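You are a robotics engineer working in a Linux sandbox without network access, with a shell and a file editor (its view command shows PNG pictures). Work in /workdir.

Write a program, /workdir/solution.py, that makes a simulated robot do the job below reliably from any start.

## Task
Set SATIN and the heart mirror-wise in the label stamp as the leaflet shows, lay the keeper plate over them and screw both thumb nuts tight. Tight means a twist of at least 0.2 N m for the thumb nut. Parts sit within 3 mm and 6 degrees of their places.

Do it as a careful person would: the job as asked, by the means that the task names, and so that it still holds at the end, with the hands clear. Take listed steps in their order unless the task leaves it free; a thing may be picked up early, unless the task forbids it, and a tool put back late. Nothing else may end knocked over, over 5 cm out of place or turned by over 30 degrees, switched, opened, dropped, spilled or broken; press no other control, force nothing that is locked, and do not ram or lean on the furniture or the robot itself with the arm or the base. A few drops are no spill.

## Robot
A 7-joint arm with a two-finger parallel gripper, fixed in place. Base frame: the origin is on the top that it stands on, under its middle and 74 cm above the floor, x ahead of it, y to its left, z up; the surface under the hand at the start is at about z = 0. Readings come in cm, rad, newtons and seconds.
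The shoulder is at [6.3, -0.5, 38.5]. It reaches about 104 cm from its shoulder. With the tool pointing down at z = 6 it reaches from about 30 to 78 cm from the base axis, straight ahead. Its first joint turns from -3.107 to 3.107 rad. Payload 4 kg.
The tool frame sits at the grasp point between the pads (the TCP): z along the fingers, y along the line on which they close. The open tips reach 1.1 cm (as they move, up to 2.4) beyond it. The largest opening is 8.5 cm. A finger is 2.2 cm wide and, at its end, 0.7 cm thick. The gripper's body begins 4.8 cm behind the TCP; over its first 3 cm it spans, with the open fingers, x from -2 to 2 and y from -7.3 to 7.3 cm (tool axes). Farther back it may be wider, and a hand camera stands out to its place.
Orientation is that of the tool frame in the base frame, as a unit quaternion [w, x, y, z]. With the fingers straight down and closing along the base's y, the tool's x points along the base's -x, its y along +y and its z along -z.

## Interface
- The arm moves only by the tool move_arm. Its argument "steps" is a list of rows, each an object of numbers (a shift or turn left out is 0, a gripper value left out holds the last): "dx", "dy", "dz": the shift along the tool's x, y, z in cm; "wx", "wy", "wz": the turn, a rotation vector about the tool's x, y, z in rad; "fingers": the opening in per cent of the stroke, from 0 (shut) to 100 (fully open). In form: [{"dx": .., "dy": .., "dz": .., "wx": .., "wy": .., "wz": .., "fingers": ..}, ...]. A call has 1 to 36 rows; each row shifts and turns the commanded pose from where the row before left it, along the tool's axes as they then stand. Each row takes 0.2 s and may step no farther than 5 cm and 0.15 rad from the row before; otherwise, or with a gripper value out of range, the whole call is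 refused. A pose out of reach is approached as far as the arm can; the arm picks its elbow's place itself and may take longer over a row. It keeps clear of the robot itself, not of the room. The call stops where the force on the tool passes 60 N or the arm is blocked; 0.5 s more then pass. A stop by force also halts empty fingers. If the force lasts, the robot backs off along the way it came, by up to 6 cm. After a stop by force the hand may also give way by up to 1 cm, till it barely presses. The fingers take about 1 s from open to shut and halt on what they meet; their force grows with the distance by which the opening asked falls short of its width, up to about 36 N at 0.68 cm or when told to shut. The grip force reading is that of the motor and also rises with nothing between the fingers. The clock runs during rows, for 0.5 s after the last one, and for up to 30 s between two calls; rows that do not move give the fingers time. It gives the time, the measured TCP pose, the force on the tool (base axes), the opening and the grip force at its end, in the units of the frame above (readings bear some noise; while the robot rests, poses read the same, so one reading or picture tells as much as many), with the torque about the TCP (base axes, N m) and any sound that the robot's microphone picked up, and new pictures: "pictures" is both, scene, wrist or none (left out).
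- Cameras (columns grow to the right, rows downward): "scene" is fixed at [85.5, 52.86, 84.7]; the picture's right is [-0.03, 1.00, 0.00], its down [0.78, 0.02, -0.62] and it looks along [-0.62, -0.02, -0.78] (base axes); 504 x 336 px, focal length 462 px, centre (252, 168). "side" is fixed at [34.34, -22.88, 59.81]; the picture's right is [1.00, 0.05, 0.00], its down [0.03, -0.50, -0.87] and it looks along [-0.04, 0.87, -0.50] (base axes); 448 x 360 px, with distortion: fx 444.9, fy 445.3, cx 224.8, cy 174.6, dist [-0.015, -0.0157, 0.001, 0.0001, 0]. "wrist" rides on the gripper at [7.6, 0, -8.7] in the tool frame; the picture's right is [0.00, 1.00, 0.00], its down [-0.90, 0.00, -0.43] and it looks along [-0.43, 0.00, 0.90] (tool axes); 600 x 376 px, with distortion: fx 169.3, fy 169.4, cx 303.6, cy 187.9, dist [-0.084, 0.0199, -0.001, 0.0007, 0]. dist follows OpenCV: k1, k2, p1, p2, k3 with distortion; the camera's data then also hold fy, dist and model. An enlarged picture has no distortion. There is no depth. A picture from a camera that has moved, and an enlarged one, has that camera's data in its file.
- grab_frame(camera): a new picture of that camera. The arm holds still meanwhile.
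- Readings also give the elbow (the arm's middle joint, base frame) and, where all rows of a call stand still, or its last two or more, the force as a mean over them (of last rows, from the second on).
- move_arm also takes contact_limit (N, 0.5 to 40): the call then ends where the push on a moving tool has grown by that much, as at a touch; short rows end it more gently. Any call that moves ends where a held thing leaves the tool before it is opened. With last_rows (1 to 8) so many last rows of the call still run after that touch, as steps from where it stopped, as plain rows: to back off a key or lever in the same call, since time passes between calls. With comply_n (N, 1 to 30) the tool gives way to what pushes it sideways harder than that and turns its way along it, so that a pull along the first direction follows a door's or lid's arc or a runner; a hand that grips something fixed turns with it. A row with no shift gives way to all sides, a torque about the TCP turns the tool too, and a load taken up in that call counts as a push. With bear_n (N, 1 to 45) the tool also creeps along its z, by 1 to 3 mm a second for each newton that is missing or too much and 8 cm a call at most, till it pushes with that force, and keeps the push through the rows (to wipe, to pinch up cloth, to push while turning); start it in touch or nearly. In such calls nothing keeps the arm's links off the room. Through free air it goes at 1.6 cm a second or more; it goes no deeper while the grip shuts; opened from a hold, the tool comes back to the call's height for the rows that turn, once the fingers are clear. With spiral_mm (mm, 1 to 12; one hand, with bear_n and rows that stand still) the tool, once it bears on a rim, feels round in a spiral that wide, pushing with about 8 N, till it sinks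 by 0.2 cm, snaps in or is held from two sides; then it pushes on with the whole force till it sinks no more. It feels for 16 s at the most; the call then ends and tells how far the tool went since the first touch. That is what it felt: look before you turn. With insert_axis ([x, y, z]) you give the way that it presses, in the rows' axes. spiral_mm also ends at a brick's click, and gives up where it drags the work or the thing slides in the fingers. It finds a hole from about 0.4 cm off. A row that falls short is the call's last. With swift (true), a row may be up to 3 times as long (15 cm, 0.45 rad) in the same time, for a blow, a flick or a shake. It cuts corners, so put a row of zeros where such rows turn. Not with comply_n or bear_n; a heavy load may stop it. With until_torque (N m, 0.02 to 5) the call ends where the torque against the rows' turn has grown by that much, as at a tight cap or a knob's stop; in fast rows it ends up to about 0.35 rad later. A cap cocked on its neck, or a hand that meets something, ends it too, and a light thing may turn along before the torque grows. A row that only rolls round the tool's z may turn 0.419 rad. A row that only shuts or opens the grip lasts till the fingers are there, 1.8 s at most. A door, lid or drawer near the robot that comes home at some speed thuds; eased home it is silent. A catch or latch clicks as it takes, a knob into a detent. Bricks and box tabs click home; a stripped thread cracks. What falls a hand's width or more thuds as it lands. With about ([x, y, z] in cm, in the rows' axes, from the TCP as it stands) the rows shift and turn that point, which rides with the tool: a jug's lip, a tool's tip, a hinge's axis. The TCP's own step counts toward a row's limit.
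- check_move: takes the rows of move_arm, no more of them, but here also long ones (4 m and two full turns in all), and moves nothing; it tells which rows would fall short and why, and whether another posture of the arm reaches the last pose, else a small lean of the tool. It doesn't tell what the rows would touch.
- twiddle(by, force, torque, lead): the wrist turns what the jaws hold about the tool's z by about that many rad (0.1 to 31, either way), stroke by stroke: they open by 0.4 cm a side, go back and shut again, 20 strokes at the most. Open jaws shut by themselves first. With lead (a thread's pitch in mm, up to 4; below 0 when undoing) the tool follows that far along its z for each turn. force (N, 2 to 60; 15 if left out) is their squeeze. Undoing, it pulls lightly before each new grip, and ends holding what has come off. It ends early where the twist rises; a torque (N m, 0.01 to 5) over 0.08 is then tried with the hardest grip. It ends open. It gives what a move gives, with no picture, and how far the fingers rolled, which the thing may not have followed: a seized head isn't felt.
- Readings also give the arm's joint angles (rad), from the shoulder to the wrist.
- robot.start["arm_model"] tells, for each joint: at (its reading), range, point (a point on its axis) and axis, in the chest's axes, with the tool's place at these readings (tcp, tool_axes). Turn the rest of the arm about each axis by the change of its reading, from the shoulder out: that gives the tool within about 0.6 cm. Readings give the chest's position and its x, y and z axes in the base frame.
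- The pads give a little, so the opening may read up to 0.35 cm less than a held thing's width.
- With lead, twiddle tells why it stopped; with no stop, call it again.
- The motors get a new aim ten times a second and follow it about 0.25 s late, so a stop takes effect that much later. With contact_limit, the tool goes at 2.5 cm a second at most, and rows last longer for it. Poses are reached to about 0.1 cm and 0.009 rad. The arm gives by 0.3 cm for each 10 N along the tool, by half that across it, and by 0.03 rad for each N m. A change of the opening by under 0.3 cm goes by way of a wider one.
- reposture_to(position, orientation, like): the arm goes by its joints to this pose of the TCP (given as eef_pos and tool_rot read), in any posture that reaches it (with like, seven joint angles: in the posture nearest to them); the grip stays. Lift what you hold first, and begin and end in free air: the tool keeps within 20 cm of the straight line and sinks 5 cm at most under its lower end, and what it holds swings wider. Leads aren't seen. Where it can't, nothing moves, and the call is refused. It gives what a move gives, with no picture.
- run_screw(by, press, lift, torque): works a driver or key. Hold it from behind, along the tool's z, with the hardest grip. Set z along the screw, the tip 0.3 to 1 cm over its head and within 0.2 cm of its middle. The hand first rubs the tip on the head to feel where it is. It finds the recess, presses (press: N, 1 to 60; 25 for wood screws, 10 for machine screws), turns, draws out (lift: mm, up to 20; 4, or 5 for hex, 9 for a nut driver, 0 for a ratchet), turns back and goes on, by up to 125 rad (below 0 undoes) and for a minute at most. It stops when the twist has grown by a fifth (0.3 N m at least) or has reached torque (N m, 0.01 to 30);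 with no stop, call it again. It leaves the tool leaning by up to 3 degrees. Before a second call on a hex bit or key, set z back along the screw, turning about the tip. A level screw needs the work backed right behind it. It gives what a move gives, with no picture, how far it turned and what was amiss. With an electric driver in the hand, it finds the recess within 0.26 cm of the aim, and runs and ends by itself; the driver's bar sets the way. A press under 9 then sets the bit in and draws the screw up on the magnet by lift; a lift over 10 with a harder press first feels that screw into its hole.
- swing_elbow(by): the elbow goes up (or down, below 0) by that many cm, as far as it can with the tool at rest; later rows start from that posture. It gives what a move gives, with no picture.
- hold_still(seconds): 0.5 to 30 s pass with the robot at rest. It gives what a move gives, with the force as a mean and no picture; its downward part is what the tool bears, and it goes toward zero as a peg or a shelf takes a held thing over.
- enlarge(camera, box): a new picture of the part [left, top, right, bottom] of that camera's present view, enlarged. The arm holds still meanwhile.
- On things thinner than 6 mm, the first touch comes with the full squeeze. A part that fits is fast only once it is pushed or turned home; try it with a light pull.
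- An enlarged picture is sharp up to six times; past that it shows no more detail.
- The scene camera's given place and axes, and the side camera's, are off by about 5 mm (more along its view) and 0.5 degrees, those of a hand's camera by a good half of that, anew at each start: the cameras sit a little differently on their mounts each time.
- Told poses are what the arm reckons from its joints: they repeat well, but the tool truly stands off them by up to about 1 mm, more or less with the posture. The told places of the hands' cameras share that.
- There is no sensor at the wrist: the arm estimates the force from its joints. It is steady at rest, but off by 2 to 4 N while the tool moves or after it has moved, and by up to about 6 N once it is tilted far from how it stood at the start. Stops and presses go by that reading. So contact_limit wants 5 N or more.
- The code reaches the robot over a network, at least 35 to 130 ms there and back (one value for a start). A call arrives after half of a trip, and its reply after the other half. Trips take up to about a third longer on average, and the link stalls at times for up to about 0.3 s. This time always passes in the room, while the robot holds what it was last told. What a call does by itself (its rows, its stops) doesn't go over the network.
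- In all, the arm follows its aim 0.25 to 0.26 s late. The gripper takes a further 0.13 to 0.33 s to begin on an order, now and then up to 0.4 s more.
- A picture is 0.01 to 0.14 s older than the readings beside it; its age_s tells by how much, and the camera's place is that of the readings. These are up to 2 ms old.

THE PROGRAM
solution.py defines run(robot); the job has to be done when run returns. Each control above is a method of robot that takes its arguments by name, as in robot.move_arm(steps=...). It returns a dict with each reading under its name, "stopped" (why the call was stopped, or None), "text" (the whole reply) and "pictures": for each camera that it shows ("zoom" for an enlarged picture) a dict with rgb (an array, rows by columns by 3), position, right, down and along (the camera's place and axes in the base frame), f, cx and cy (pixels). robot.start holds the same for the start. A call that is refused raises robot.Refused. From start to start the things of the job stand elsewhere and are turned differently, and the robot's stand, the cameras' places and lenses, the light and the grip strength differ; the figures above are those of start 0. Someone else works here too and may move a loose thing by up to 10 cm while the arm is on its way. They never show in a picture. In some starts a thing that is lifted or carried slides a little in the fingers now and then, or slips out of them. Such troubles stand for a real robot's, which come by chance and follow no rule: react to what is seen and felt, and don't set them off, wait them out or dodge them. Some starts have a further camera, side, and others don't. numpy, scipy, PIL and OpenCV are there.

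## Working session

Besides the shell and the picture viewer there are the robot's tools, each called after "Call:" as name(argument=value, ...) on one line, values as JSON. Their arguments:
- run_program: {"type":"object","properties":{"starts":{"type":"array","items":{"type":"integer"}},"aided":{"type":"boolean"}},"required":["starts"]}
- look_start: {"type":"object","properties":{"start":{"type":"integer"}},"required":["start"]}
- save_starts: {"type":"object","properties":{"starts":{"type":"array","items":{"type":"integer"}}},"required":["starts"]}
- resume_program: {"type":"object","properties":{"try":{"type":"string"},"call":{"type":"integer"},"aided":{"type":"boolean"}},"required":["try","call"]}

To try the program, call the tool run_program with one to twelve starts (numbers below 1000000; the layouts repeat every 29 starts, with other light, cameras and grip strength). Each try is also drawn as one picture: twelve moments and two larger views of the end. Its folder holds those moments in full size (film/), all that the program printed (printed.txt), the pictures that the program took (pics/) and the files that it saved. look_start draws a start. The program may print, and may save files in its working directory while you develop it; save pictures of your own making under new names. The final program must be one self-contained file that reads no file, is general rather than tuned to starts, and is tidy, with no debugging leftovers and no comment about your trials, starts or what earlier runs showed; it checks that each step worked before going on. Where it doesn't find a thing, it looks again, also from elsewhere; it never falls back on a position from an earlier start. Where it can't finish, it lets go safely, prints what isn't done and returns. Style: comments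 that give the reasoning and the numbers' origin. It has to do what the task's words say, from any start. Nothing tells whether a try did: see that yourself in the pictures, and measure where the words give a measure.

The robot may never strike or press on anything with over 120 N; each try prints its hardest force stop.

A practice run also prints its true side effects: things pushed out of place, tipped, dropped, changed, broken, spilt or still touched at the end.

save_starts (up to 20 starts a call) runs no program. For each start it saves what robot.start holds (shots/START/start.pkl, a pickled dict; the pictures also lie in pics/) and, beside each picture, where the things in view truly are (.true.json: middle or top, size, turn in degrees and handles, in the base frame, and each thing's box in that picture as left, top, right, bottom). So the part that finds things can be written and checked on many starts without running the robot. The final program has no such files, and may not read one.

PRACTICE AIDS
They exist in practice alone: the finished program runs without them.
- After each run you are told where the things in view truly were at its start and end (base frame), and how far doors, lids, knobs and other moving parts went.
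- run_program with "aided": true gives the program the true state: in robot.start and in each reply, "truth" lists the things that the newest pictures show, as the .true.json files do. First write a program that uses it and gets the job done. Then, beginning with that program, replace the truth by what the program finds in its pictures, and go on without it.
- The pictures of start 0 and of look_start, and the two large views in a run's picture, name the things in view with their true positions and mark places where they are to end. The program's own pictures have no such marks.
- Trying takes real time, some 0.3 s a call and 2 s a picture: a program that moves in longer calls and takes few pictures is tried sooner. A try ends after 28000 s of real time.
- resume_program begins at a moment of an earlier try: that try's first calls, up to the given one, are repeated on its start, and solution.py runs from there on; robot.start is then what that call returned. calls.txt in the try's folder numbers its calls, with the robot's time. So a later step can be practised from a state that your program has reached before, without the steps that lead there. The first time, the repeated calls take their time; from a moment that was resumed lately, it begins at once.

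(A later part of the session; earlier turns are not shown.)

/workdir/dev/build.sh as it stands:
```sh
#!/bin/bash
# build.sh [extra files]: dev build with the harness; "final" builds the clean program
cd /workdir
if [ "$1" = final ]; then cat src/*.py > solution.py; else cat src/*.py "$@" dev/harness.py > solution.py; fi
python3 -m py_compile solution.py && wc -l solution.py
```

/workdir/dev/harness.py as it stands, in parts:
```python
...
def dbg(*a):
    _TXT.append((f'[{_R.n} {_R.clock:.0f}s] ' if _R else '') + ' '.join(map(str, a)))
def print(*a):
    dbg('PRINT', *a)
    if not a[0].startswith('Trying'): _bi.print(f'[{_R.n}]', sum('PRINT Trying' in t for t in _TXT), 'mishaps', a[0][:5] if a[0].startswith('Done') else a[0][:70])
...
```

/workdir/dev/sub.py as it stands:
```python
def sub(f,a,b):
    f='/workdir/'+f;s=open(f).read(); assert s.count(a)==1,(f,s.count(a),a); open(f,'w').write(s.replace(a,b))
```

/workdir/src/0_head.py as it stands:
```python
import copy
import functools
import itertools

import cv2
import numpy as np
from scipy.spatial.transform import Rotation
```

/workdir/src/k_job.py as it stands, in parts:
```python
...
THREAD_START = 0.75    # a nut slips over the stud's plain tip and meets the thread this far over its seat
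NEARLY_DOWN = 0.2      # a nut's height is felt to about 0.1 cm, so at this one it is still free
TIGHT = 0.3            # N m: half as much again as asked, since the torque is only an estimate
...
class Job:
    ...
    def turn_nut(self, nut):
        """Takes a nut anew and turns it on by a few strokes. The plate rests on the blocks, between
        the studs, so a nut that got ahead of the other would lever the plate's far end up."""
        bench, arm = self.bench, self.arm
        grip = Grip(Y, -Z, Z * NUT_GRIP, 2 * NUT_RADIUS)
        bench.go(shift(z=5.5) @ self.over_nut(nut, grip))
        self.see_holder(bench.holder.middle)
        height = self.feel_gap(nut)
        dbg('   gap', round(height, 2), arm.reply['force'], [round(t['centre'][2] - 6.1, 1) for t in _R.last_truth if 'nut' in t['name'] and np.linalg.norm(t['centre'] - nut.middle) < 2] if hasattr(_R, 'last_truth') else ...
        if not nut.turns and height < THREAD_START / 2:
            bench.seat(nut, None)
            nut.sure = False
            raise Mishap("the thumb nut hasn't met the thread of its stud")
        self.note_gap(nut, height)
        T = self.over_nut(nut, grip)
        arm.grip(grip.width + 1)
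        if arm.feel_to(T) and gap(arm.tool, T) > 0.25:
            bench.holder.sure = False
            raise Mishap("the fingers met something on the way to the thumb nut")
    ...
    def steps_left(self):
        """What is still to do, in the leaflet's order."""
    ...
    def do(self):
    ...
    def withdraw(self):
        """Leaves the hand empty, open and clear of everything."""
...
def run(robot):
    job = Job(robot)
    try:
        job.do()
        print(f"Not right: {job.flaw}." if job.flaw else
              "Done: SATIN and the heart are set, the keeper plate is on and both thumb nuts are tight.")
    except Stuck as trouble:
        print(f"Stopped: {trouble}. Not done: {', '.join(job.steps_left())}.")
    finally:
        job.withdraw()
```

```bash
cd /workdir && cat src/i_grips.py src/j_handling.py; cat dev/harness.py
```

```text
# ---------------------------------------------------------------- choosing grips

STAND_OFF = 6.5   # from this far back the camera sees a part whole, between the open fingers
NUT_GRIP = 0.75   # the fingertips' height on a nut: they stay 0.2 cm over the glyphs when it is down
EASY_RANGE = (36.0, 60.0)   # distances from the first axis at which the hand can take any roll and lean


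class Grip:
    """A way to hold a part. In the part's frame: the line on which the pads close, the way the
    fingers point, and the point midway between their tips."""

    def __init__(self, closing, approach, tips, width, cost=0.0):
        self.closing, self.width, self.cost = closing, width, cost
        self.tool = pose(np.c_[np.cross(closing, approach), closing, approach], tips - tip_reach(width) * approach)


class Plan:
    """A grip, how to take it, and the pose to which the part then goes."""

    def __init__(self, grip, askew, opening, cost):
        self.grip, self.askew, self.opening, self.cost = grip, askew, opening, cost
        self.target = None

    def tool_at(self, part):
        """A hand that comes askew turns the part into line as it closes."""
        about = pose(p=part.middle)
        return about @ turn(Z * self.askew) @ inv(about) @ part.pose @ self.grip.tool


def leaning_grips(kind, leans):
    """Grips round the middle of a part, with the hand leaning about the line of closing."""
    if kind is BLOCK:
        lines, depths = [(Y, BLOCK_DEPTH), (X, BLOCK_WIDTH)], (0.6, 0.25, -0.1, -0.45)
        anchors = [vec(x, 0, SHOULDER / 2) for x in (0, -0.55, 0.55)]
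    elif kind is NUT:
        lines = [(rot(Z * a) @ Y, 2 * NUT_RADIUS) for a in np.arange(6) * np.pi / 6]
        anchors, depths = [Z * 1.0], (0.6, 0.25, -0.1)
    elif kind is KEEPER:
        lines, anchors, depths = [(Y, 2 * KEEPER_HALF[1])], [Z * -KEEPER_THICK / 2], (0.8, 0.45, 0.12, -0.15)
    else:
        lines, depths = [(Y, 2 * BASE_HALF[1])], (0.35, 0.0)
        anchors = [vec(x, 0, -BASE_THICK / 2) for x in (0, -1.5, 1.5)]
    grips = []
    for (line, width), side, lean, anchor in itertools.product(lines, (1, -1), leans, anchors):
        approach = rot(line * lean) @ -Z
        # A grip may be set off from the middle along the pads, but not across them.
        for rank, depth in enumerate(depths if anchor @ line == 0 else ()):
            cost = 0.12 * rank ** 2 + 0.5 * abs(anchor[0])
            grips.append(Grip(side * line, approach, anchor + depth * approach, width, cost))
    return grips


def seating_options(part, seat):
    """Pairs of a grip and the seats that the part may take with it."""
    if part.kind is KEEPER:
        return [(grip, [seat, seat @ HALF_TURN]) for grip in leaning_grips(KEEPER, np.arange(-6, 7) * 0.12)]
    if part.kind is NUT:
        turns = [turn(Z * a) for a in np.arange(12) * np.pi / 6]
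        return [(Grip(T[:3, 1], -Z, Z * NUT_GRIP, 2 * NUT_RADIUS), [seat @ T for T in turns]) for T in turns]
    # The fingertips stay 0.2 cm over the rails. A finger is wider than a block, so it is set
    # off to the side where the row is still empty.
    ways = [np.eye(4), HALF_TURN] if part.glyph in SAME_UPSIDE_DOWN else [np.eye(4)]
    return [(Grip(side * Y, -Z, apply(way, (-0.55, 0, RAIL_TOP + 0.23)), BLOCK_DEPTH), [seat @ way])
            for way in ways for side in (1, -1)]


class Planner:
    """Chooses grips that the arm reaches and that keep the hand clear of everything else."""

    def __init__(self, bench):
        self.bench, self.arm = bench, bench.arm

    def picking(self, part, grip, askew, others):
        """The plan for taking this grip, or None."""
        bench, arm = self.bench, self.arm
        plan = Plan(grip, askew, None, grip.cost + 6 * askew ** 2 + (askew != 0))
        T = plan.tool_at(part)
        way = [T @ shift(z=-back) for back in (0, 0.7, 1.5, 2.5, 4, STAND_OFF)]
        if T[2, 2] > -0.4 or not all(arm.reaches(P) for P in (T, way[-1], shift(z=5) @ T)):
            return None
        if bench.room([T], grip.width, others) < 0.1:
            return None
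        for spare, cost in ((1.4 + 3 * abs(askew), 0.0), (0.7 + 2.5 * abs(askew), 0.3)):
            plan.opening = min(grip.width + spare, FULL_OPENING)
            room = bench.room(way, plan.opening, others + part.solids)
            if room > 0.1:
                plan.cost += cost + arm.strain(T) + 2 * max(0.3 - room, 0)
                return plan
        return None

    def placing(self, grip, target, others):
        """The cost of setting a part down at a pose with this grip; infinite if it can't be."""
        bench, arm = self.bench, self.arm
        T = target @ grip.tool
        way = [T, shift(z=1.5) @ T, shift(z=3) @ T, shift(z=5.5) @ T]
        if T[2, 2] > -0.4 or not (arm.reaches(T) and arm.reaches(way[-1])):
            return np.inf
        clear = all(bench.room(way, width, others) > 0.08 for width in (grip.width, min(grip.width + 1, FULL_OPENING)))
        return arm.strain(T) if clear else np.inf

    def cheapest(self, part, options, askews=(0.0,)):
        """The best plan among pairs of a grip and a function that lists its targets with their costs."""
        others = self.bench.furniture() + self.bench.solids(without=[part])
        plans = [(self.picking(part, grip, askew, others), targets) for grip, targets in options for askew in askews]
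        best, best_cost = None, np.inf
        for plan, targets in sorted((item for item in plans if item[0]), key=lambda item: item[0].cost):
            if plan.cost >= best_cost:
                break
            for extra, target in targets(plan.grip):
                if plan.cost + extra + self.arm.strain(target @ plan.grip.tool) < best_cost:
                    cost = plan.cost + extra + self.placing(plan.grip, target, others)
                    if cost < best_cost:
                        best, best_cost, plan.target = plan, cost, target
        return best

    def to_seat(self, part, seat):
        """A plan that takes the part straight to its seat in the holder, or None."""
        holder = self.bench.holder.pose
        return self.cheapest(part, [(grip, lambda _, seats=seats: [(0, holder @ seat) for seat in seats])
                                    for grip, seats in seating_options(part, seat)]) if part.upright else None

    def free_spots(self, part):
        """A few places on the board, in easy reach and with room all round, near the part first."""
        bench = self.bench
        size = np.linalg.norm(part.kind.hull[:, :2], axis=1).max()
        grid = np.mgrid[-36:37:1.5, -29:LEAFLET_FOOT - 5 - size:1.5].reshape(2, -1).T
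        spots = apply(bench.board, np.c_[grid, np.zeros(len(grid))])
        spots = spots[on_board(bench.board, spots, size + 2)]
        room = distance_to(bench.solids(without=[part]) + bench.rests, spots + Z) - size
        radius = self.arm.radius(spots)
        marks = (np.minimum(room, 6) - 0.02 * np.linalg.norm(spots - part.middle, axis=1)
                 - 0.5 * np.abs(radius - np.clip(radius, *EASY_RANGE)))
        chosen = []
        for i in np.argsort(-marks):
            if len(chosen) < 3 and room[i] > 0.8 and all(np.linalg.norm(spots[i] - spot) > 8 for spot in chosen):
                chosen.append(spots[i])
        return chosen

    def resting_targets(self, part, grip, spots):
        """Poses at which a part held by this grip can be left at the spots, with their costs.
        Up to 0.35 rad from upright a block or nut drops onto its foot (it tips at 0.53). One that
        can't be stood up in one go is laid on its side, where the next grip is easier."""
        tilts = [(0.0, 0.0)]
        if part.kind in (BLOCK, NUT):
            tilts += [(side * tilt, cost) for side in (1, -1) for tilt, cost in ((0.18, 0.5), (0.35, 1.5), (np.pi / 2, 6))]
        targets = []
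        for (tilt, cost), (rank, spot) in itertools.product(tilts, enumerate(spots)):
            attitude = rot(grip.closing * tilt)
            tool = attitude @ grip.tool[:3, :3]
            if tool[2, 2] > -0.4:
                continue
            for yaw in np.arange(12) * np.pi / 6:
                R = rot(Z * yaw) @ attitude
                x, y, _ = spot - R @ part.kind.middle
                targets.append((cost + 0.3 * rank, pose(R, (x, y, BOARD_TOP - (part.kind.hull @ R[2]).min()))))
        return targets

    def to_free_spot(self, part):
        """A plan that takes the part to where it can be gripped anew, or None."""
        spots = self.free_spots(part)
        leans = np.arange(-6, 7) * 0.175 if part.upright else np.arange(-18, 18) * 0.175
        options = [(grip, lambda grip: self.resting_targets(part, grip, spots))
                   for grip in leaning_grips(part.kind, leans)]
        return self.cheapest(part, options) or self.cheapest(part, options, (-0.45, -0.22, 0.22, 0.45))

    def place_to_leave(self, part, grip):
        """Where the part in the hand is most easily put down, or None."""
        others = self.bench.furniture() + self.bench.solids()
        targets = [(extra + self.placing(grip, target, others), target)
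                   for extra, target in self.resting_targets(part, grip, self.free_spots(part))]
        cost, target = min(targets, key=lambda item: item[0], default=(np.inf, None))
        return target if cost < np.inf else None

    def workable(self, T, margin):
        """Whether a holder at this pose lies on the board with both studs where the hand, pointing
        straight down, reaches them and can turn all the way round without meeting the leaflet."""
        board = self.bench.board
        studs = apply(T, [(-STUD_X, 0, 0), (STUD_X, 0, 0)])
        radius = self.arm.radius(studs)
        return (on_board(board, apply(T, HOLDER.hull[:8]), margin - 1.2).all()
                and radius.min() > 28 + margin and radius.max() < 70 - margin
                and apply(inv(board), studs)[:, 1].max() < LEAFLET_FOOT - 4.5 - margin)

    def to_workplace(self):
        """A plan that moves the holder as little as it takes to make it workable, or None."""
        bench, holder = self.bench, self.bench.holder
        others = bench.solids(without=[holder]) + bench.rests
        grid = np.mgrid[-9:9.1:1.0, -3.5:3.6:1.75].reshape(2, -1).T
        footprint = np.c_[grid, np.zeros(len(grid))]
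        moves = sorted(itertools.product(range(-24, 25), range(-24, 25), np.arange(-4, 5) * 0.2),
                       key=lambda m: np.hypot(m[0], m[1]) + 8 * abs(m[2]))
        targets = []
        for dx, dy, spin in moves:
            T = flat(*(holder.pose[:2, 3] + (dx, dy)), BOARD_TOP + HOLDER.rest, yaw_of(holder.pose) + spin)
            if self.workable(T, 1.5) and distance_to(others, apply(T, footprint)).min() > 2.2:
                targets.append((0.05 * len(targets), T))
                if len(targets) == 12:
                    break
        grips = leaning_grips(HOLDER, np.arange(-4, 5) * 0.15)
        return self.cheapest(holder, [(grip, lambda _: targets) for grip in grips])


# ---------------------------------------------------------------- taking up and putting down

class Handler:
    """Takes parts up and puts them down, and checks each time that it worked."""

    def __init__(self, bench, planner):
        self.bench, self.arm, self.planner = bench, bench.arm, planner
        self.grip = None         # the grip on the held part
        self.taken_from = None   # and the pose at which it lay

    def confirm(self, part):
        """A last look at a part before the hand closes in on it."""
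        bench = self.bench
        view = bench.picture(part.middle, part.kind.frame)
        # One picture tells little of a tumbled part's depth and tilt, so these are held.
        spread = LEVEL if abs(part.pose[2, 2]) > 0.9995 else vec(0.06, 0.06, 0.06, 0.02, 0.02, 0.02)
        T, mark = fit_level(part.shape, part.pose, view, 1.0, bench.solids(without=[part]), spread)
        if mark < STILL_THERE or gap(part.pose, T) > 0.5:
            part.sure = False
            raise Mishap(f"the {part} is no longer where it was")
        part.pose = T
        bench.place_holder(bench.holder.pose)

    def pick(self, part, plan):
        bench, arm = self.bench, self.arm
        bench.go(plan.tool_at(part) @ shift(z=-STAND_OFF), plan.opening)
        self.confirm(part)
        T = plan.tool_at(part)
        arm.follow([T @ shift(z=-4)])
        touched = arm.feel_to(T) and gap(arm.tool, T) > 0.25
        if not touched:
            arm.settle(T, vec(0.1, 0.1, 0.1, 0.02, 0.02, 0.02), tries=2)
            arm.grip(0)
        # The pads give, so the opening reads up to 0.35 cm under the true width.
        if touched or not -0.4 < arm.width - plan.grip.width < 0.25:
            bench.doubt(part.middle, 8)
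            arm.grip(plan.opening)
            arm.follow([T @ shift(z=-STAND_OFF)])
            raise Mishap(f"the fingers {'met something on the way to' if touched else 'missed'} the {part}")
        # The pads have centred the part between them and turned it parallel to them.
        slid = (inv(arm.tool) @ T)[:3, 3] * (1, 0, 1)
        bench.hold(part, pose(p=slid) @ inv(plan.grip.tool))
        self.grip, self.taken_from = plan.grip, part.pose
        arm.rise(1.5 if part.kind is HOLDER else 4.5)
        bench.check_hold()

    def measure_grip(self):
        """Sees how the part lies in the hand, where it can only slide and turn along the pads.
        Returns the picture, or None if the part doesn't show as it should."""
        bench, part = self.bench, self.bench.held
        view = self.arm.picture(part.middle, part.kind.frame)
        shape, T = part.kind.shape, view.tool @ bench.in_hand
        line = np.abs(self.grip.closing)
        firm = np.r_[0.1 + 0.05 * line, 0.012 + 0.02 * line]
        loose = np.r_[0.5 - 0.35 * line, 0.012 + 0.15 * line]
        kept = fit(shape, snap(shape, T, view, 0.25), [view], firm, prior=T)
        slid = snap(shape, T, view, 1.0, [self.grip.closing * a for a in np.arange(-5, 6) * 0.07])
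        slid = fit(shape, slid, [view], loose, (0.25, 0.2, 0.15, 0.1, 0.06, 0.04, 0.03))
        # A freer fit always finds a little more support, so it has to win clearly.
        marks = support(shape, kept, [view]), support(shape, slid, [view]) - 0.07
        if max(marks) < 0.35:
            return None
        part.pose = kept if marks[0] >= marks[1] else slid
        bench.in_hand = inv(view.tool) @ part.pose
        view.screens += part.solids
        return view

    def let_go(self):
        self.bench.held = None
        self.arm.grip(min(self.grip.width + 1, FULL_OPENING))

    def put_down(self, target):
        """Lowers the held part onto the board and leaves it there, to be looked at anew."""
        bench, arm, part = self.bench, self.arm, self.bench.held
        bench.go(shift(z=1.5 if part.kind is HOLDER else 3.5) @ target @ inv(bench.in_hand))
        if part.kind is not HOLDER:
            self.measure_grip()
        T = target @ inv(bench.in_hand)
        if arm.feel_to(shift(z=1) @ T) and arm.tool[2, 3] > T[2, 3] + 2:
            bench.doubt(target[:3, 3], 12)
            raise Mishap(f"something lies where the {part} was to go")
        arm.feel_to(shift(z=-0.25) @ T, 0.2)
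        bench.check_hold()
        self.let_go()
        part.pose, part.sure = target, False
        arm.rise(5.5)

    def bring_in(self, part):
        """Sets a part upright on a free spot, or at least where the next grip can do that."""
        plan = self.planner.to_free_spot(part)
        if plan is None:
            self.bench.doubt(part.middle, 8)
            raise Mishap(f"the {part} lies where the hand can't take it")
        self.pick(part, plan)
        self.put_down(plan.target)

    def empty_hand(self):
        """Puts the held part on a free spot or, for want of one, back where it lay."""
        target = self.planner.place_to_leave(self.bench.held, self.grip)
        self.put_down(self.taken_from if target is None else target)



# ================= development harness (not part of the final program)
import json as _js, traceback as _tb, time as _time, builtins as _bi
np.set_printoptions(precision=3, suppress=True, linewidth=200)
class _Rec:
    def __init__(s, robot):
        s._r = robot; s.start = robot.start; s.Refused = robot.Refused; s.log = []; s.clock = robot.start['clock']; s.truth = {}; s.n = 0; s.npic = 0; s.pics = []
        s._keep('start', {}, robot.start)
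    def _keep(s, name, kw, r):
        q = dict(r)
        if q.get('pictures'):
            q['pictures'] = {c: dict(p, rgb=None) for c, p in q['pictures'].items()}
            s.npic += 1
            if name != 'start': s.pics.append(dict(n=s.n, eef=list(s.eef), width=s.width, truth=r.get('truth')))
        if 'eef_pos' in q: s.eef, s.width = q['eef_pos'], q['grip_width']
        s.log.append((name, kw, q)); s.clock = r.get('clock', s.clock)
        if r.get('truth'): s.last_truth = r['truth']
    def __getattr__(s, name):
        f = getattr(s._r, name)
        def g(**kw):
            r = f(**kw); s.n += 1; s._keep(name, kw, r)
            if name == 'hold_still': dbg('   WAIT', s.log[-2][2].get('eef_pos'), r['eef_pos'], s.log[-2][2].get('joint angles'), r['joint angles'], s.log[-2][2].get('text', '').split('|')[0][:0], [l for l in s.log[-2][2].get('text', '').split('\n') if 'short' in l or 'row' in l])
            if r.get('stopped') or r.get('sound'): dbg('   STOP', name, {k: v for k, v in kw.items() if k != 'steps'}, str(r.get('stopped')).split('; the commanded')[0][:200], r.get('sound', ''), r.get('force'))
            return r
        return g
_R = None
_TXT = []
def dbg(*a):
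    _TXT.append((f'[{_R.n} {_R.clock:.0f}s] ' if _R else '') + ' '.join(map(str, a)))
def print(*a):
    dbg('PRINT', *a)
    if not a[0].startswith('Trying'): _bi.print(f'[{_R.n}]', sum('PRINT Trying' in t for t in _TXT), 'mishaps', a[0][:5] if a[0].startswith('Done') else a[0][:70])
def _wrap(owner, name, show):
    f = getattr(owner, name) if not isinstance(owner, dict) else owner[name]
    def g(*a, **k):
        r = f(*a, **k)
        try: show(r, *a, **k)
        except Exception: _tb.print_exc()
        return r
    if isinstance(owner, dict): owner[name] = g
    else: setattr(owner, name, g)
def _p(T): return None if T is None else f'{np.round(T[:3,3],2)} yaw {np.degrees(yaw_of(T)):.1f} tilt {np.degrees(angle(T[:3,2],Z)):.1f}'
def _vs(part):
    if part is None: return ''
    best = None
    for t in getattr(_R, 'last_truth', []):
        d = np.linalg.norm(np.array(t['centre']) - part.middle)
        if best is None or d < best[0]: best = (d, t)
    return '' if best is None else f"| true {best[1]['name']} off {np.round(part.middle-best[1]['centre'],2)} yaw {best[1].get('yaw')} tilt {best[1].get('tilt')}"
_wrap(Search, 'examine', lambda r, s, kind, guess: dbg('examine', kind.name, np.round(guess[:3,3],1), '->', r, _p(r.pose) if r else '', _vs(r)))
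0 and _wrap(globals(), 'fit_level', lambda r, kind, *a, **k: dbg('   fit_level', kind.name, _p(r[0]), round(r[1],2)))
_wrap(globals(), 'fit_upright_block', lambda r, *a, **k: dbg('   upright', r[1], round(r[2],2)))
_wrap(globals(), 'fit_flat_nut', lambda r, *a, **k: dbg('   flat nut', _p(r[0]), round(r[1],2), _M[-2:]))
_wrap(globals(), 'fit_tumbled', lambda r, *a, **k: dbg('   any', _p(r[0]), round(r[1],2)))
_wrap(globals(), 'calibrate', lambda r, m, *a, **k: dbg('   calibrate', twist_between(m, r[0]), _p(r[1])))
_wrap(globals(), 'print_contrast', lambda r, *a, **k: r is not None and dbg('   print', round(r,2)))
_wrap(globals(), 'fit_board', lambda r, b, *a, **k: dbg('   board', _p(b), '->', _p(r)))
for _n in ('spot_patches', 'spot_nuts', 'spot_plates'):
    _wrap(globals(), _n, lambda r, *a, _n=_n, **k: dbg('  ', _n, [(round(float(m),2), *map(float,np.round(T[:3,3],0))) for m, T in r[:10]]))
_wrap(Planner, 'cheapest', lambda r, s, part, *a: dbg('plan', part, r and (round(r.cost,2), r.opening, r.askew, 'pick', s.arm.polar(r.tool_at(part)), 'place', s.arm.polar(r.target @ r.grip.tool), 'tilt', round(angle(r.target[:3,2],Z),2))))
def _off(s, seat): return (inv(s.bench.holder.pose) @ s.arm.tool @ s.bench.in_hand)[:3, 3] - seat[:3, 3]
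_M = []
_wrap(globals(), 'support', lambda r, *a, **k: _M.append(round(r, 2)))
_wrap(Handler, 'confirm', lambda r, s, part: dbg('   confirm', part, _M[-1], _vs(part)))
_wrap(Handler, 'pick', lambda r, s, part, plan: dbg('   picked', part, s.arm.width, s.arm.reply['grasp_force']))
_wrap(Handler, 'measure_grip', lambda r, s: dbg('   in hand', s.bench.held, _M[-2:], twist_between(inv(s.grip.tool), s.bench.in_hand)))
_wrap(Job, 'lower', lambda r, s, seat, *a: dbg('   lowered', _off(s, seat), s.arm.force))
_wrap(Arm, 'feel_in', lambda r, s, *a: dbg('   FELT', a))
def _see(f):
    def g(s, point):
        T = s.bench.holder.pose
        try: return f(s, point)
        finally: dbg('   holder', _M[-1], twist_between(T, s.bench.holder.pose))
    return g
Job.see_holder = _see(Job.see_holder)
_real_run = run
def run(robot):
    global _R
    _R = _Rec(robot); t = _time.process_time()
    try: _real_run(_R)
    except Exception: dbg(_tb.format_exc()); _bi.print(_tb.format_exc()[-250:])
    finally:
        open('pics.txt', 'w').write(_js.dumps(_R.pics, default=lambda o: np.asarray(o).tolist()))
        open('log.txt', 'w').write('\n'.join(f"{i} {n} { {k: (len(v) if k == 'steps' else v) for k, v in kw.items()} } " + ' '.join(f'{k}={r.get(k)}' for k in ('clock', 'eef_pos', 'force', 'torque', 'grip_width', 'grasp_force', 'stopped', 'joint angles')) for i, (n, kw, r) in enumerate(_R.log)))
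        dbg('END calls', _R.n, 'pics', _R.npic, 'cpu', round(_time.process_time() - t))
        open('dbg.txt', 'w').write('\n'.join(_TXT) + '\n')
```

```bash
cd /workdir && ls runs/016 | head -20; for d in runs/016/*/; do f=$(find $d -name dbg.txt | head -1); echo "$d $(grep ' gap ' $f | head -2 | awk '{print $4, $NF}' | tr '\n' ' ')"; done; grep -h "twiddle" $(find runs/016 -name dbg.txt | head -1) | cut -c1-220 | head -30
```

```text
runs/016/*/ ls: cannot access 'runs/016': No such file or directory
find: ‘runs/016/*/’: No such file or directory
find: ‘runs/016’: No such file or directory
```

```bash
cd /workdir && ls runs | tail -30; for d in runs/016*/; do f=$(find $d -name dbg.txt | head -1); [ -n "$f" ] && echo "$d $(grep ' gap ' $f | head -2 | awk '{print $4, $NF}' | tr '\n' ' ')"; done
```

```text
014_start17
014_start19
014_start22
014_start27
014_start3
014_start6
015_start1
015_start10
015_start13
015_start16
015_start18
015_start2
015_start20
015_start23
015_start25
015_start26
015_start3
015_start5
016_start10
016_start11
016_start14
016_start18
016_start20
016_start21
016_start24
016_start25
016_start28
016_start5
016_start8
016_start9
runs/016_start10/ 0.6 [0.7] 0.69 [0.7] 
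runs/016_start11/ 0.63 [0.7] 0.65 [0.7] 
runs/016_start14/ 0.65 [0.7] 0.66 [0.7] 
runs/016_start18/ 0.61 [0.7] 0.75 [0.7] 
runs/016_start20/ 0.62 [0.7] 0.51 [0.7] 
runs/016_start21/ 0.66 [0.7] 0.73 [0.7] 
runs/016_start24/ 0.8 [0.7] 0.72 [0.7] 
runs/016_start25/ 0.45 [0.7] 0.55 [0.7] 
runs/016_start28/ 0.45 [0.7] 0.53 [0.7] 
runs/016_start5/ 0.91 [0.7] 0.85 [0.7] 
runs/016_start8/ 0.82 [0.7] 0.91 [0.7] 
runs/016_start9/ 0.77 [0.7] 0.83 [0.7] 
```

```bash
cd /workdir && for d in runs/016*/; do echo "$d $(grep ' gap ' $d/dbg.txt | awk '{printf "%s/%s ", $4, $NF}')"; done; grep -h "twiddle" runs/016_start5/dbg.txt | grep -v STOP | cut -c1-200 | head -30
```

```text
runs/016_start10/ 0.6/[0.7] 0.69/[0.7] 0.39/[0.5] 0.37/[0.5] 0.27/[0.3] 0.23/[0.3] 0.14/[0.2] 0.06/[0.2] 0.0/[0.1] -0.01/[0.1] -0.05/[0.0] -0.09/[0.0] -0.11/[0.0] -0.09/[0.0] 
runs/016_start11/ 0.63/[0.7] 0.65/[0.7] 0.43/[0.5] 0.44/[0.5] 0.14/[0.2] 0.19/[0.2] 0.05/[0.1] 0.11/[0.1] -0.01/[0.0] -0.04/[0.0] -0.13/[0.0] -0.1/[0.0] 
runs/016_start14/ 0.65/[0.7] 0.66/[0.7] 0.36/[0.5] 0.27/[0.5] 0.18/[0.3] 0.19/[0.4] 0.1/[0.3] 0.09/[0.2] -0.04/[0.2] 0.01/[0.1] -0.16/[0.0] -0.14/[0.1] -0.17/[0.0] -0.24/[0.0] 
runs/016_start18/ 0.61/[0.7] 0.75/[0.7] 0.42/[0.5] 0.45/[0.5] 0.16/[0.2] 0.23/[0.2] 0.05/[0.1] 0.13/[0.1] -0.03/[0.0] -0.05/[0.0] -0.04/[0.0] -0.04/[0.0] 
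runs/016_start20/ 0.62/[0.7] 0.51/[0.7] 0.37/[0.5] 0.3/[0.5] 0.18/[0.3] 0.17/[0.4] 0.09/[0.2] 0.07/[0.3] 0.0/[0.1] 0.0/[0.2] -0.05/[0.1] -0.14/[0.0] -0.16/[0.0] -0.07/[0.0] -0.09/[0.0] 
runs/016_start21/ 0.66/[0.7] 0.73/[0.7] 0.48/[0.5] 0.52/[0.5] 0.27/[0.2] 0.25/[0.2] 0.22/[0.1] 0.14/[0.1] 0.17/[0.0] 0.08/[0.0] 0.2/[0.0] 0.06/[0.0] 
runs/016_start24/ 0.8/[0.7] 0.72/[0.7] 0.43/[0.5] 0.47/[0.5] 0.19/[0.2] 0.18/[0.2] 0.08/[0.1] 0.09/[0.1] -0.07/[0.0] 0.04/[0.0] 0.01/[0.0] -0.06/[0.0] 
runs/016_start25/ 0.45/[0.7] 0.55/[0.7] 0.3/[0.5] 0.17/[0.4] 0.22/[0.5] 0.17/[0.4] 0.19/[0.3] 0.11/[0.2] 0.09/[0.3] -0.04/[0.1] -0.05/[0.2] -0.12/[0.0] -0.11/[0.1] -0.23/[0.0] -0.2/[0.0] 
runs/016_start28/ 0.45/[0.7] 0.53/[0.7] 0.35/[0.5] 0.21/[0.3] 0.3/[0.5] 0.25/[0.4] 0.08/[0.3] 0.12/[0.2] -0.05/[0.1] 0.03/[0.2] -0.16/[0.1] -0.1/[0.0] -0.18/[0.0] -0.15/[0.0] -0.23/[0.0] 
runs/016_start5/ 0.91/[0.7] 0.85/[0.7] 0.5/[0.5] 0.43/[0.5] 0.17/[0.2] 0.18/[0.2] 0.09/[0.1] 0.0/[0.1] 0.01/[0.0] -0.04/[0.0] -0.07/[0.0] -0.05/[0.0] 
runs/016_start8/ 0.82/[0.7] 0.91/[0.7] 0.55/[0.5] 0.49/[0.5] 0.18/[0.2] 0.25/[0.2] 0.11/[0.1] 0.08/[0.1] 0.0/[0.0] 0.02/[0.0] -0.01/[0.0] 
runs/016_start9/ 0.77/[0.7] 0.83/[0.7] 0.5/[0.5] 0.39/[0.5] 0.21/[0.2] 0.24/[0.3] 0.19/[0.2] 0.1/[0.1] 0.03/[0.1] 0.01/[0.0] 0.01/[0.0] 0.05/[0.0] -0.01/[0.0] 0.0/[0.0] 0.02/[0.0] -0.05/[0.0] 
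[351 633s]    twiddle 13.998 6 None dz -0.35 xy [0.134 0.044] [-0.28, -0.08, -0.05]
[366 712s]    twiddle 13.998 6 None dz -0.28 xy [ 0.075 -0.122] [-0.06, 0.2, -0.32]
[381 792s]    twiddle 13.998 6 None dz -0.14 xy [-0.009  0.004] [-0.1, -0.16, -0.14]
[392 867s]    twiddle 11.502 6 None dz -0.2 xy [ 0.038 -0.113] [-0.16, 0.34, -0.11]
[403 905s]    twiddle 4.992 3 None dz -0.07 xy [-0.045 -0.024] [-0.08, -0.04, -0.19]
[414 953s]    twiddle 4.992 4 None dz -0.02 xy [-0.053 -0.022] [-0.02, 0.02, -0.02]
[429 992s]    twiddle 4.992 3 None dz -0.09 xy [-0.037 -0.093] [-0.15, -0.04, -0.27]
[441 1030s]    twiddle 4.992 3 None dz -0.09 xy [-0.016  0.05 ] [0.12, 0.0, -0.04]
[456 1083s]    twiddle 3.718 4 the twist at the wrist rose to the torque asked for dz -0.05 xy [-0.035 -0.051] [0.18, -0.14, -0.13]
[467 1110s]    twiddle 0.035 2 the twist at the wrist rose to the torque asked for dz 0.02 xy [-0.046  0.033] [0.02, -0.04, -0.16]
[477 1138s]    twiddle 0.75 2 the twist at the wrist rose to the torque asked for dz -0.0 xy [-0.066  0.016] [0.06, -0.14, -0.27]
[487 1168s]    twiddle 0.785 2 the twist at the wrist rose to the torque asked for dz 0.02 xy [-0.08   0.049] [-0.13, 0.07, -0.16]
```

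```bash
cd /workdir && cp -r src dev/src_before_tidy && python3 - <<'EOF'
import sys, re
sys.path.insert(0, 'dev')
from sub import sub
p = 'src/k_job.py'
s = open(p).read()
s = ''.join(l for l in s.splitlines(True) if not l.lstrip().startswith('dbg('))
open(p, 'w').write(s)
sub(p, "NEARLY_DOWN = 0.2      # a nut's height is felt to about 0.1 cm, so at this one it is still free",
       "NEARLY_DOWN = 0.2      # a nut's height is felt to within about this much, as the arm gives")
sub(p, """        if not nut.turns and height < THREAD_START / 2:
""", """        if not nut.turns and height < NEARLY_DOWN + 0.08:
""")
sub(p, """        job.do()
        print(f"Not right: {job.flaw}." if job.flaw else
              "Done: SATIN and the heart are set, the keeper plate is on and both thumb nuts are tight.")
    except Stuck as trouble:
        print(f"Stopped: {trouble}. Not done: {', '.join(job.steps_left())}.")
    finally:
        job.withdraw()""",
"""        job.do()
        outcome = f"Not right: {job.flaw}." if job.flaw else (
            "Done: SATIN and the heart are set, the keeper plate is on and both thumb nuts are tight.")
    except Exception as trouble:  # whatever ends the job, the hand still has to let go and get clear
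        outcome = f"Stopped: {trouble}. Not done: {', '.join(job.steps_left()) or 'the last check'}."
    job.withdraw()
    print(outcome)""")
sub('src/i_grips.py', """            tilts += [(side * tilt, cost) for side in (1, -1) for tilt, cost in ((0.18, 0.5), (0.35, 1.5), (np.pi / 2, 6))]""",
"""            tilts += [(side * tilt, cost) for side in (1, -1)
                      for tilt, cost in ((0.18, 0.5), (0.35, 1.5), (np.pi / 2, 6))]""")
head = open('src/0_head.py').read()
doc = '''"""Sets SATIN and the heart in the label stamp, lays the keeper plate and tightens both thumb nuts.

The fixed camera only finds the kit's board. All else is seen with the wrist camera, by fitting
the edges of each part's known shape to enlarged pictures. The job is a loop: it does whatever the
state of the bench calls for next and checks the result. A part that was moved, missed or dropped
is marked as unsure, and is then searched for, stood up if need be and taken again.
"""
'''
open('src/0_head.py', 'w').write(doc + head)
EOF
python3 dev/unused.py; sed -n '/def withdraw/,$p' src/k_job.py
```

```text
unused ['_', '__init__', '__str__', 'run']
undefined []
long []
    def withdraw(self):
        """Leaves the hand empty, open and clear of everything."""
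        bench, arm = self.bench, self.arm
        try:
            if bench.held is not None:
                self.back_off()
                self.handler.empty_hand()
        except (Mishap, arm.robot.Refused):
            if bench.held is not None:
                arm.feel_to(shift(z=-arm.tool[2, 3]) @ arm.aim, 0.3)
                self.handler.let_go()
        arm.rise(max(16 - arm.tool[2, 3], 0))
        arm.grip(FULL_OPENING)


def run(robot):
    job = Job(robot)
    try:
        job.do()
        outcome = f"Not right: {job.flaw}." if job.flaw else (
            "Done: SATIN and the heart are set, the keeper plate is on and both thumb nuts are tight.")
    except Exception as trouble:  # whatever ends the job, the hand still has to let go and get clear
        outcome = f"Stopped: {trouble}. Not done: {', '.join(job.steps_left()) or 'the last check'}."
    job.withdraw()
    print(outcome)
```

```bash
cd /workdir && dev/build.sh final && cp solution.py dev/final_v1.py && grep -n -i -E "start [0-9]|trial|earlier run|debug|truth|open\(" solution.py; head -20 solution.py
```

```text
2366 solution.py
"""Sets SATIN and the heart in the label stamp, lays the keeper plate and tightens both thumb nuts.

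The fixed camera only finds the kit's board. All else is seen with the wrist camera, by fitting
the edges of each part's known shape to enlarged pictures. The job is a loop: it does whatever the
state of the bench calls for next and checks the result. A part that was moved, missed or dropped
is marked as unsure, and is then searched for, stood up if need be and taken again.
"""
import copy
import functools
import itertools

import cv2
import numpy as np
from scipy.spatial.transform import Rotation

# ---------------------------------------------------------------- geometry
# A pose is a 4 x 4 matrix in the base frame; lengths are in cm, angles in rad.

X, Y, Z = np.eye(3)
```

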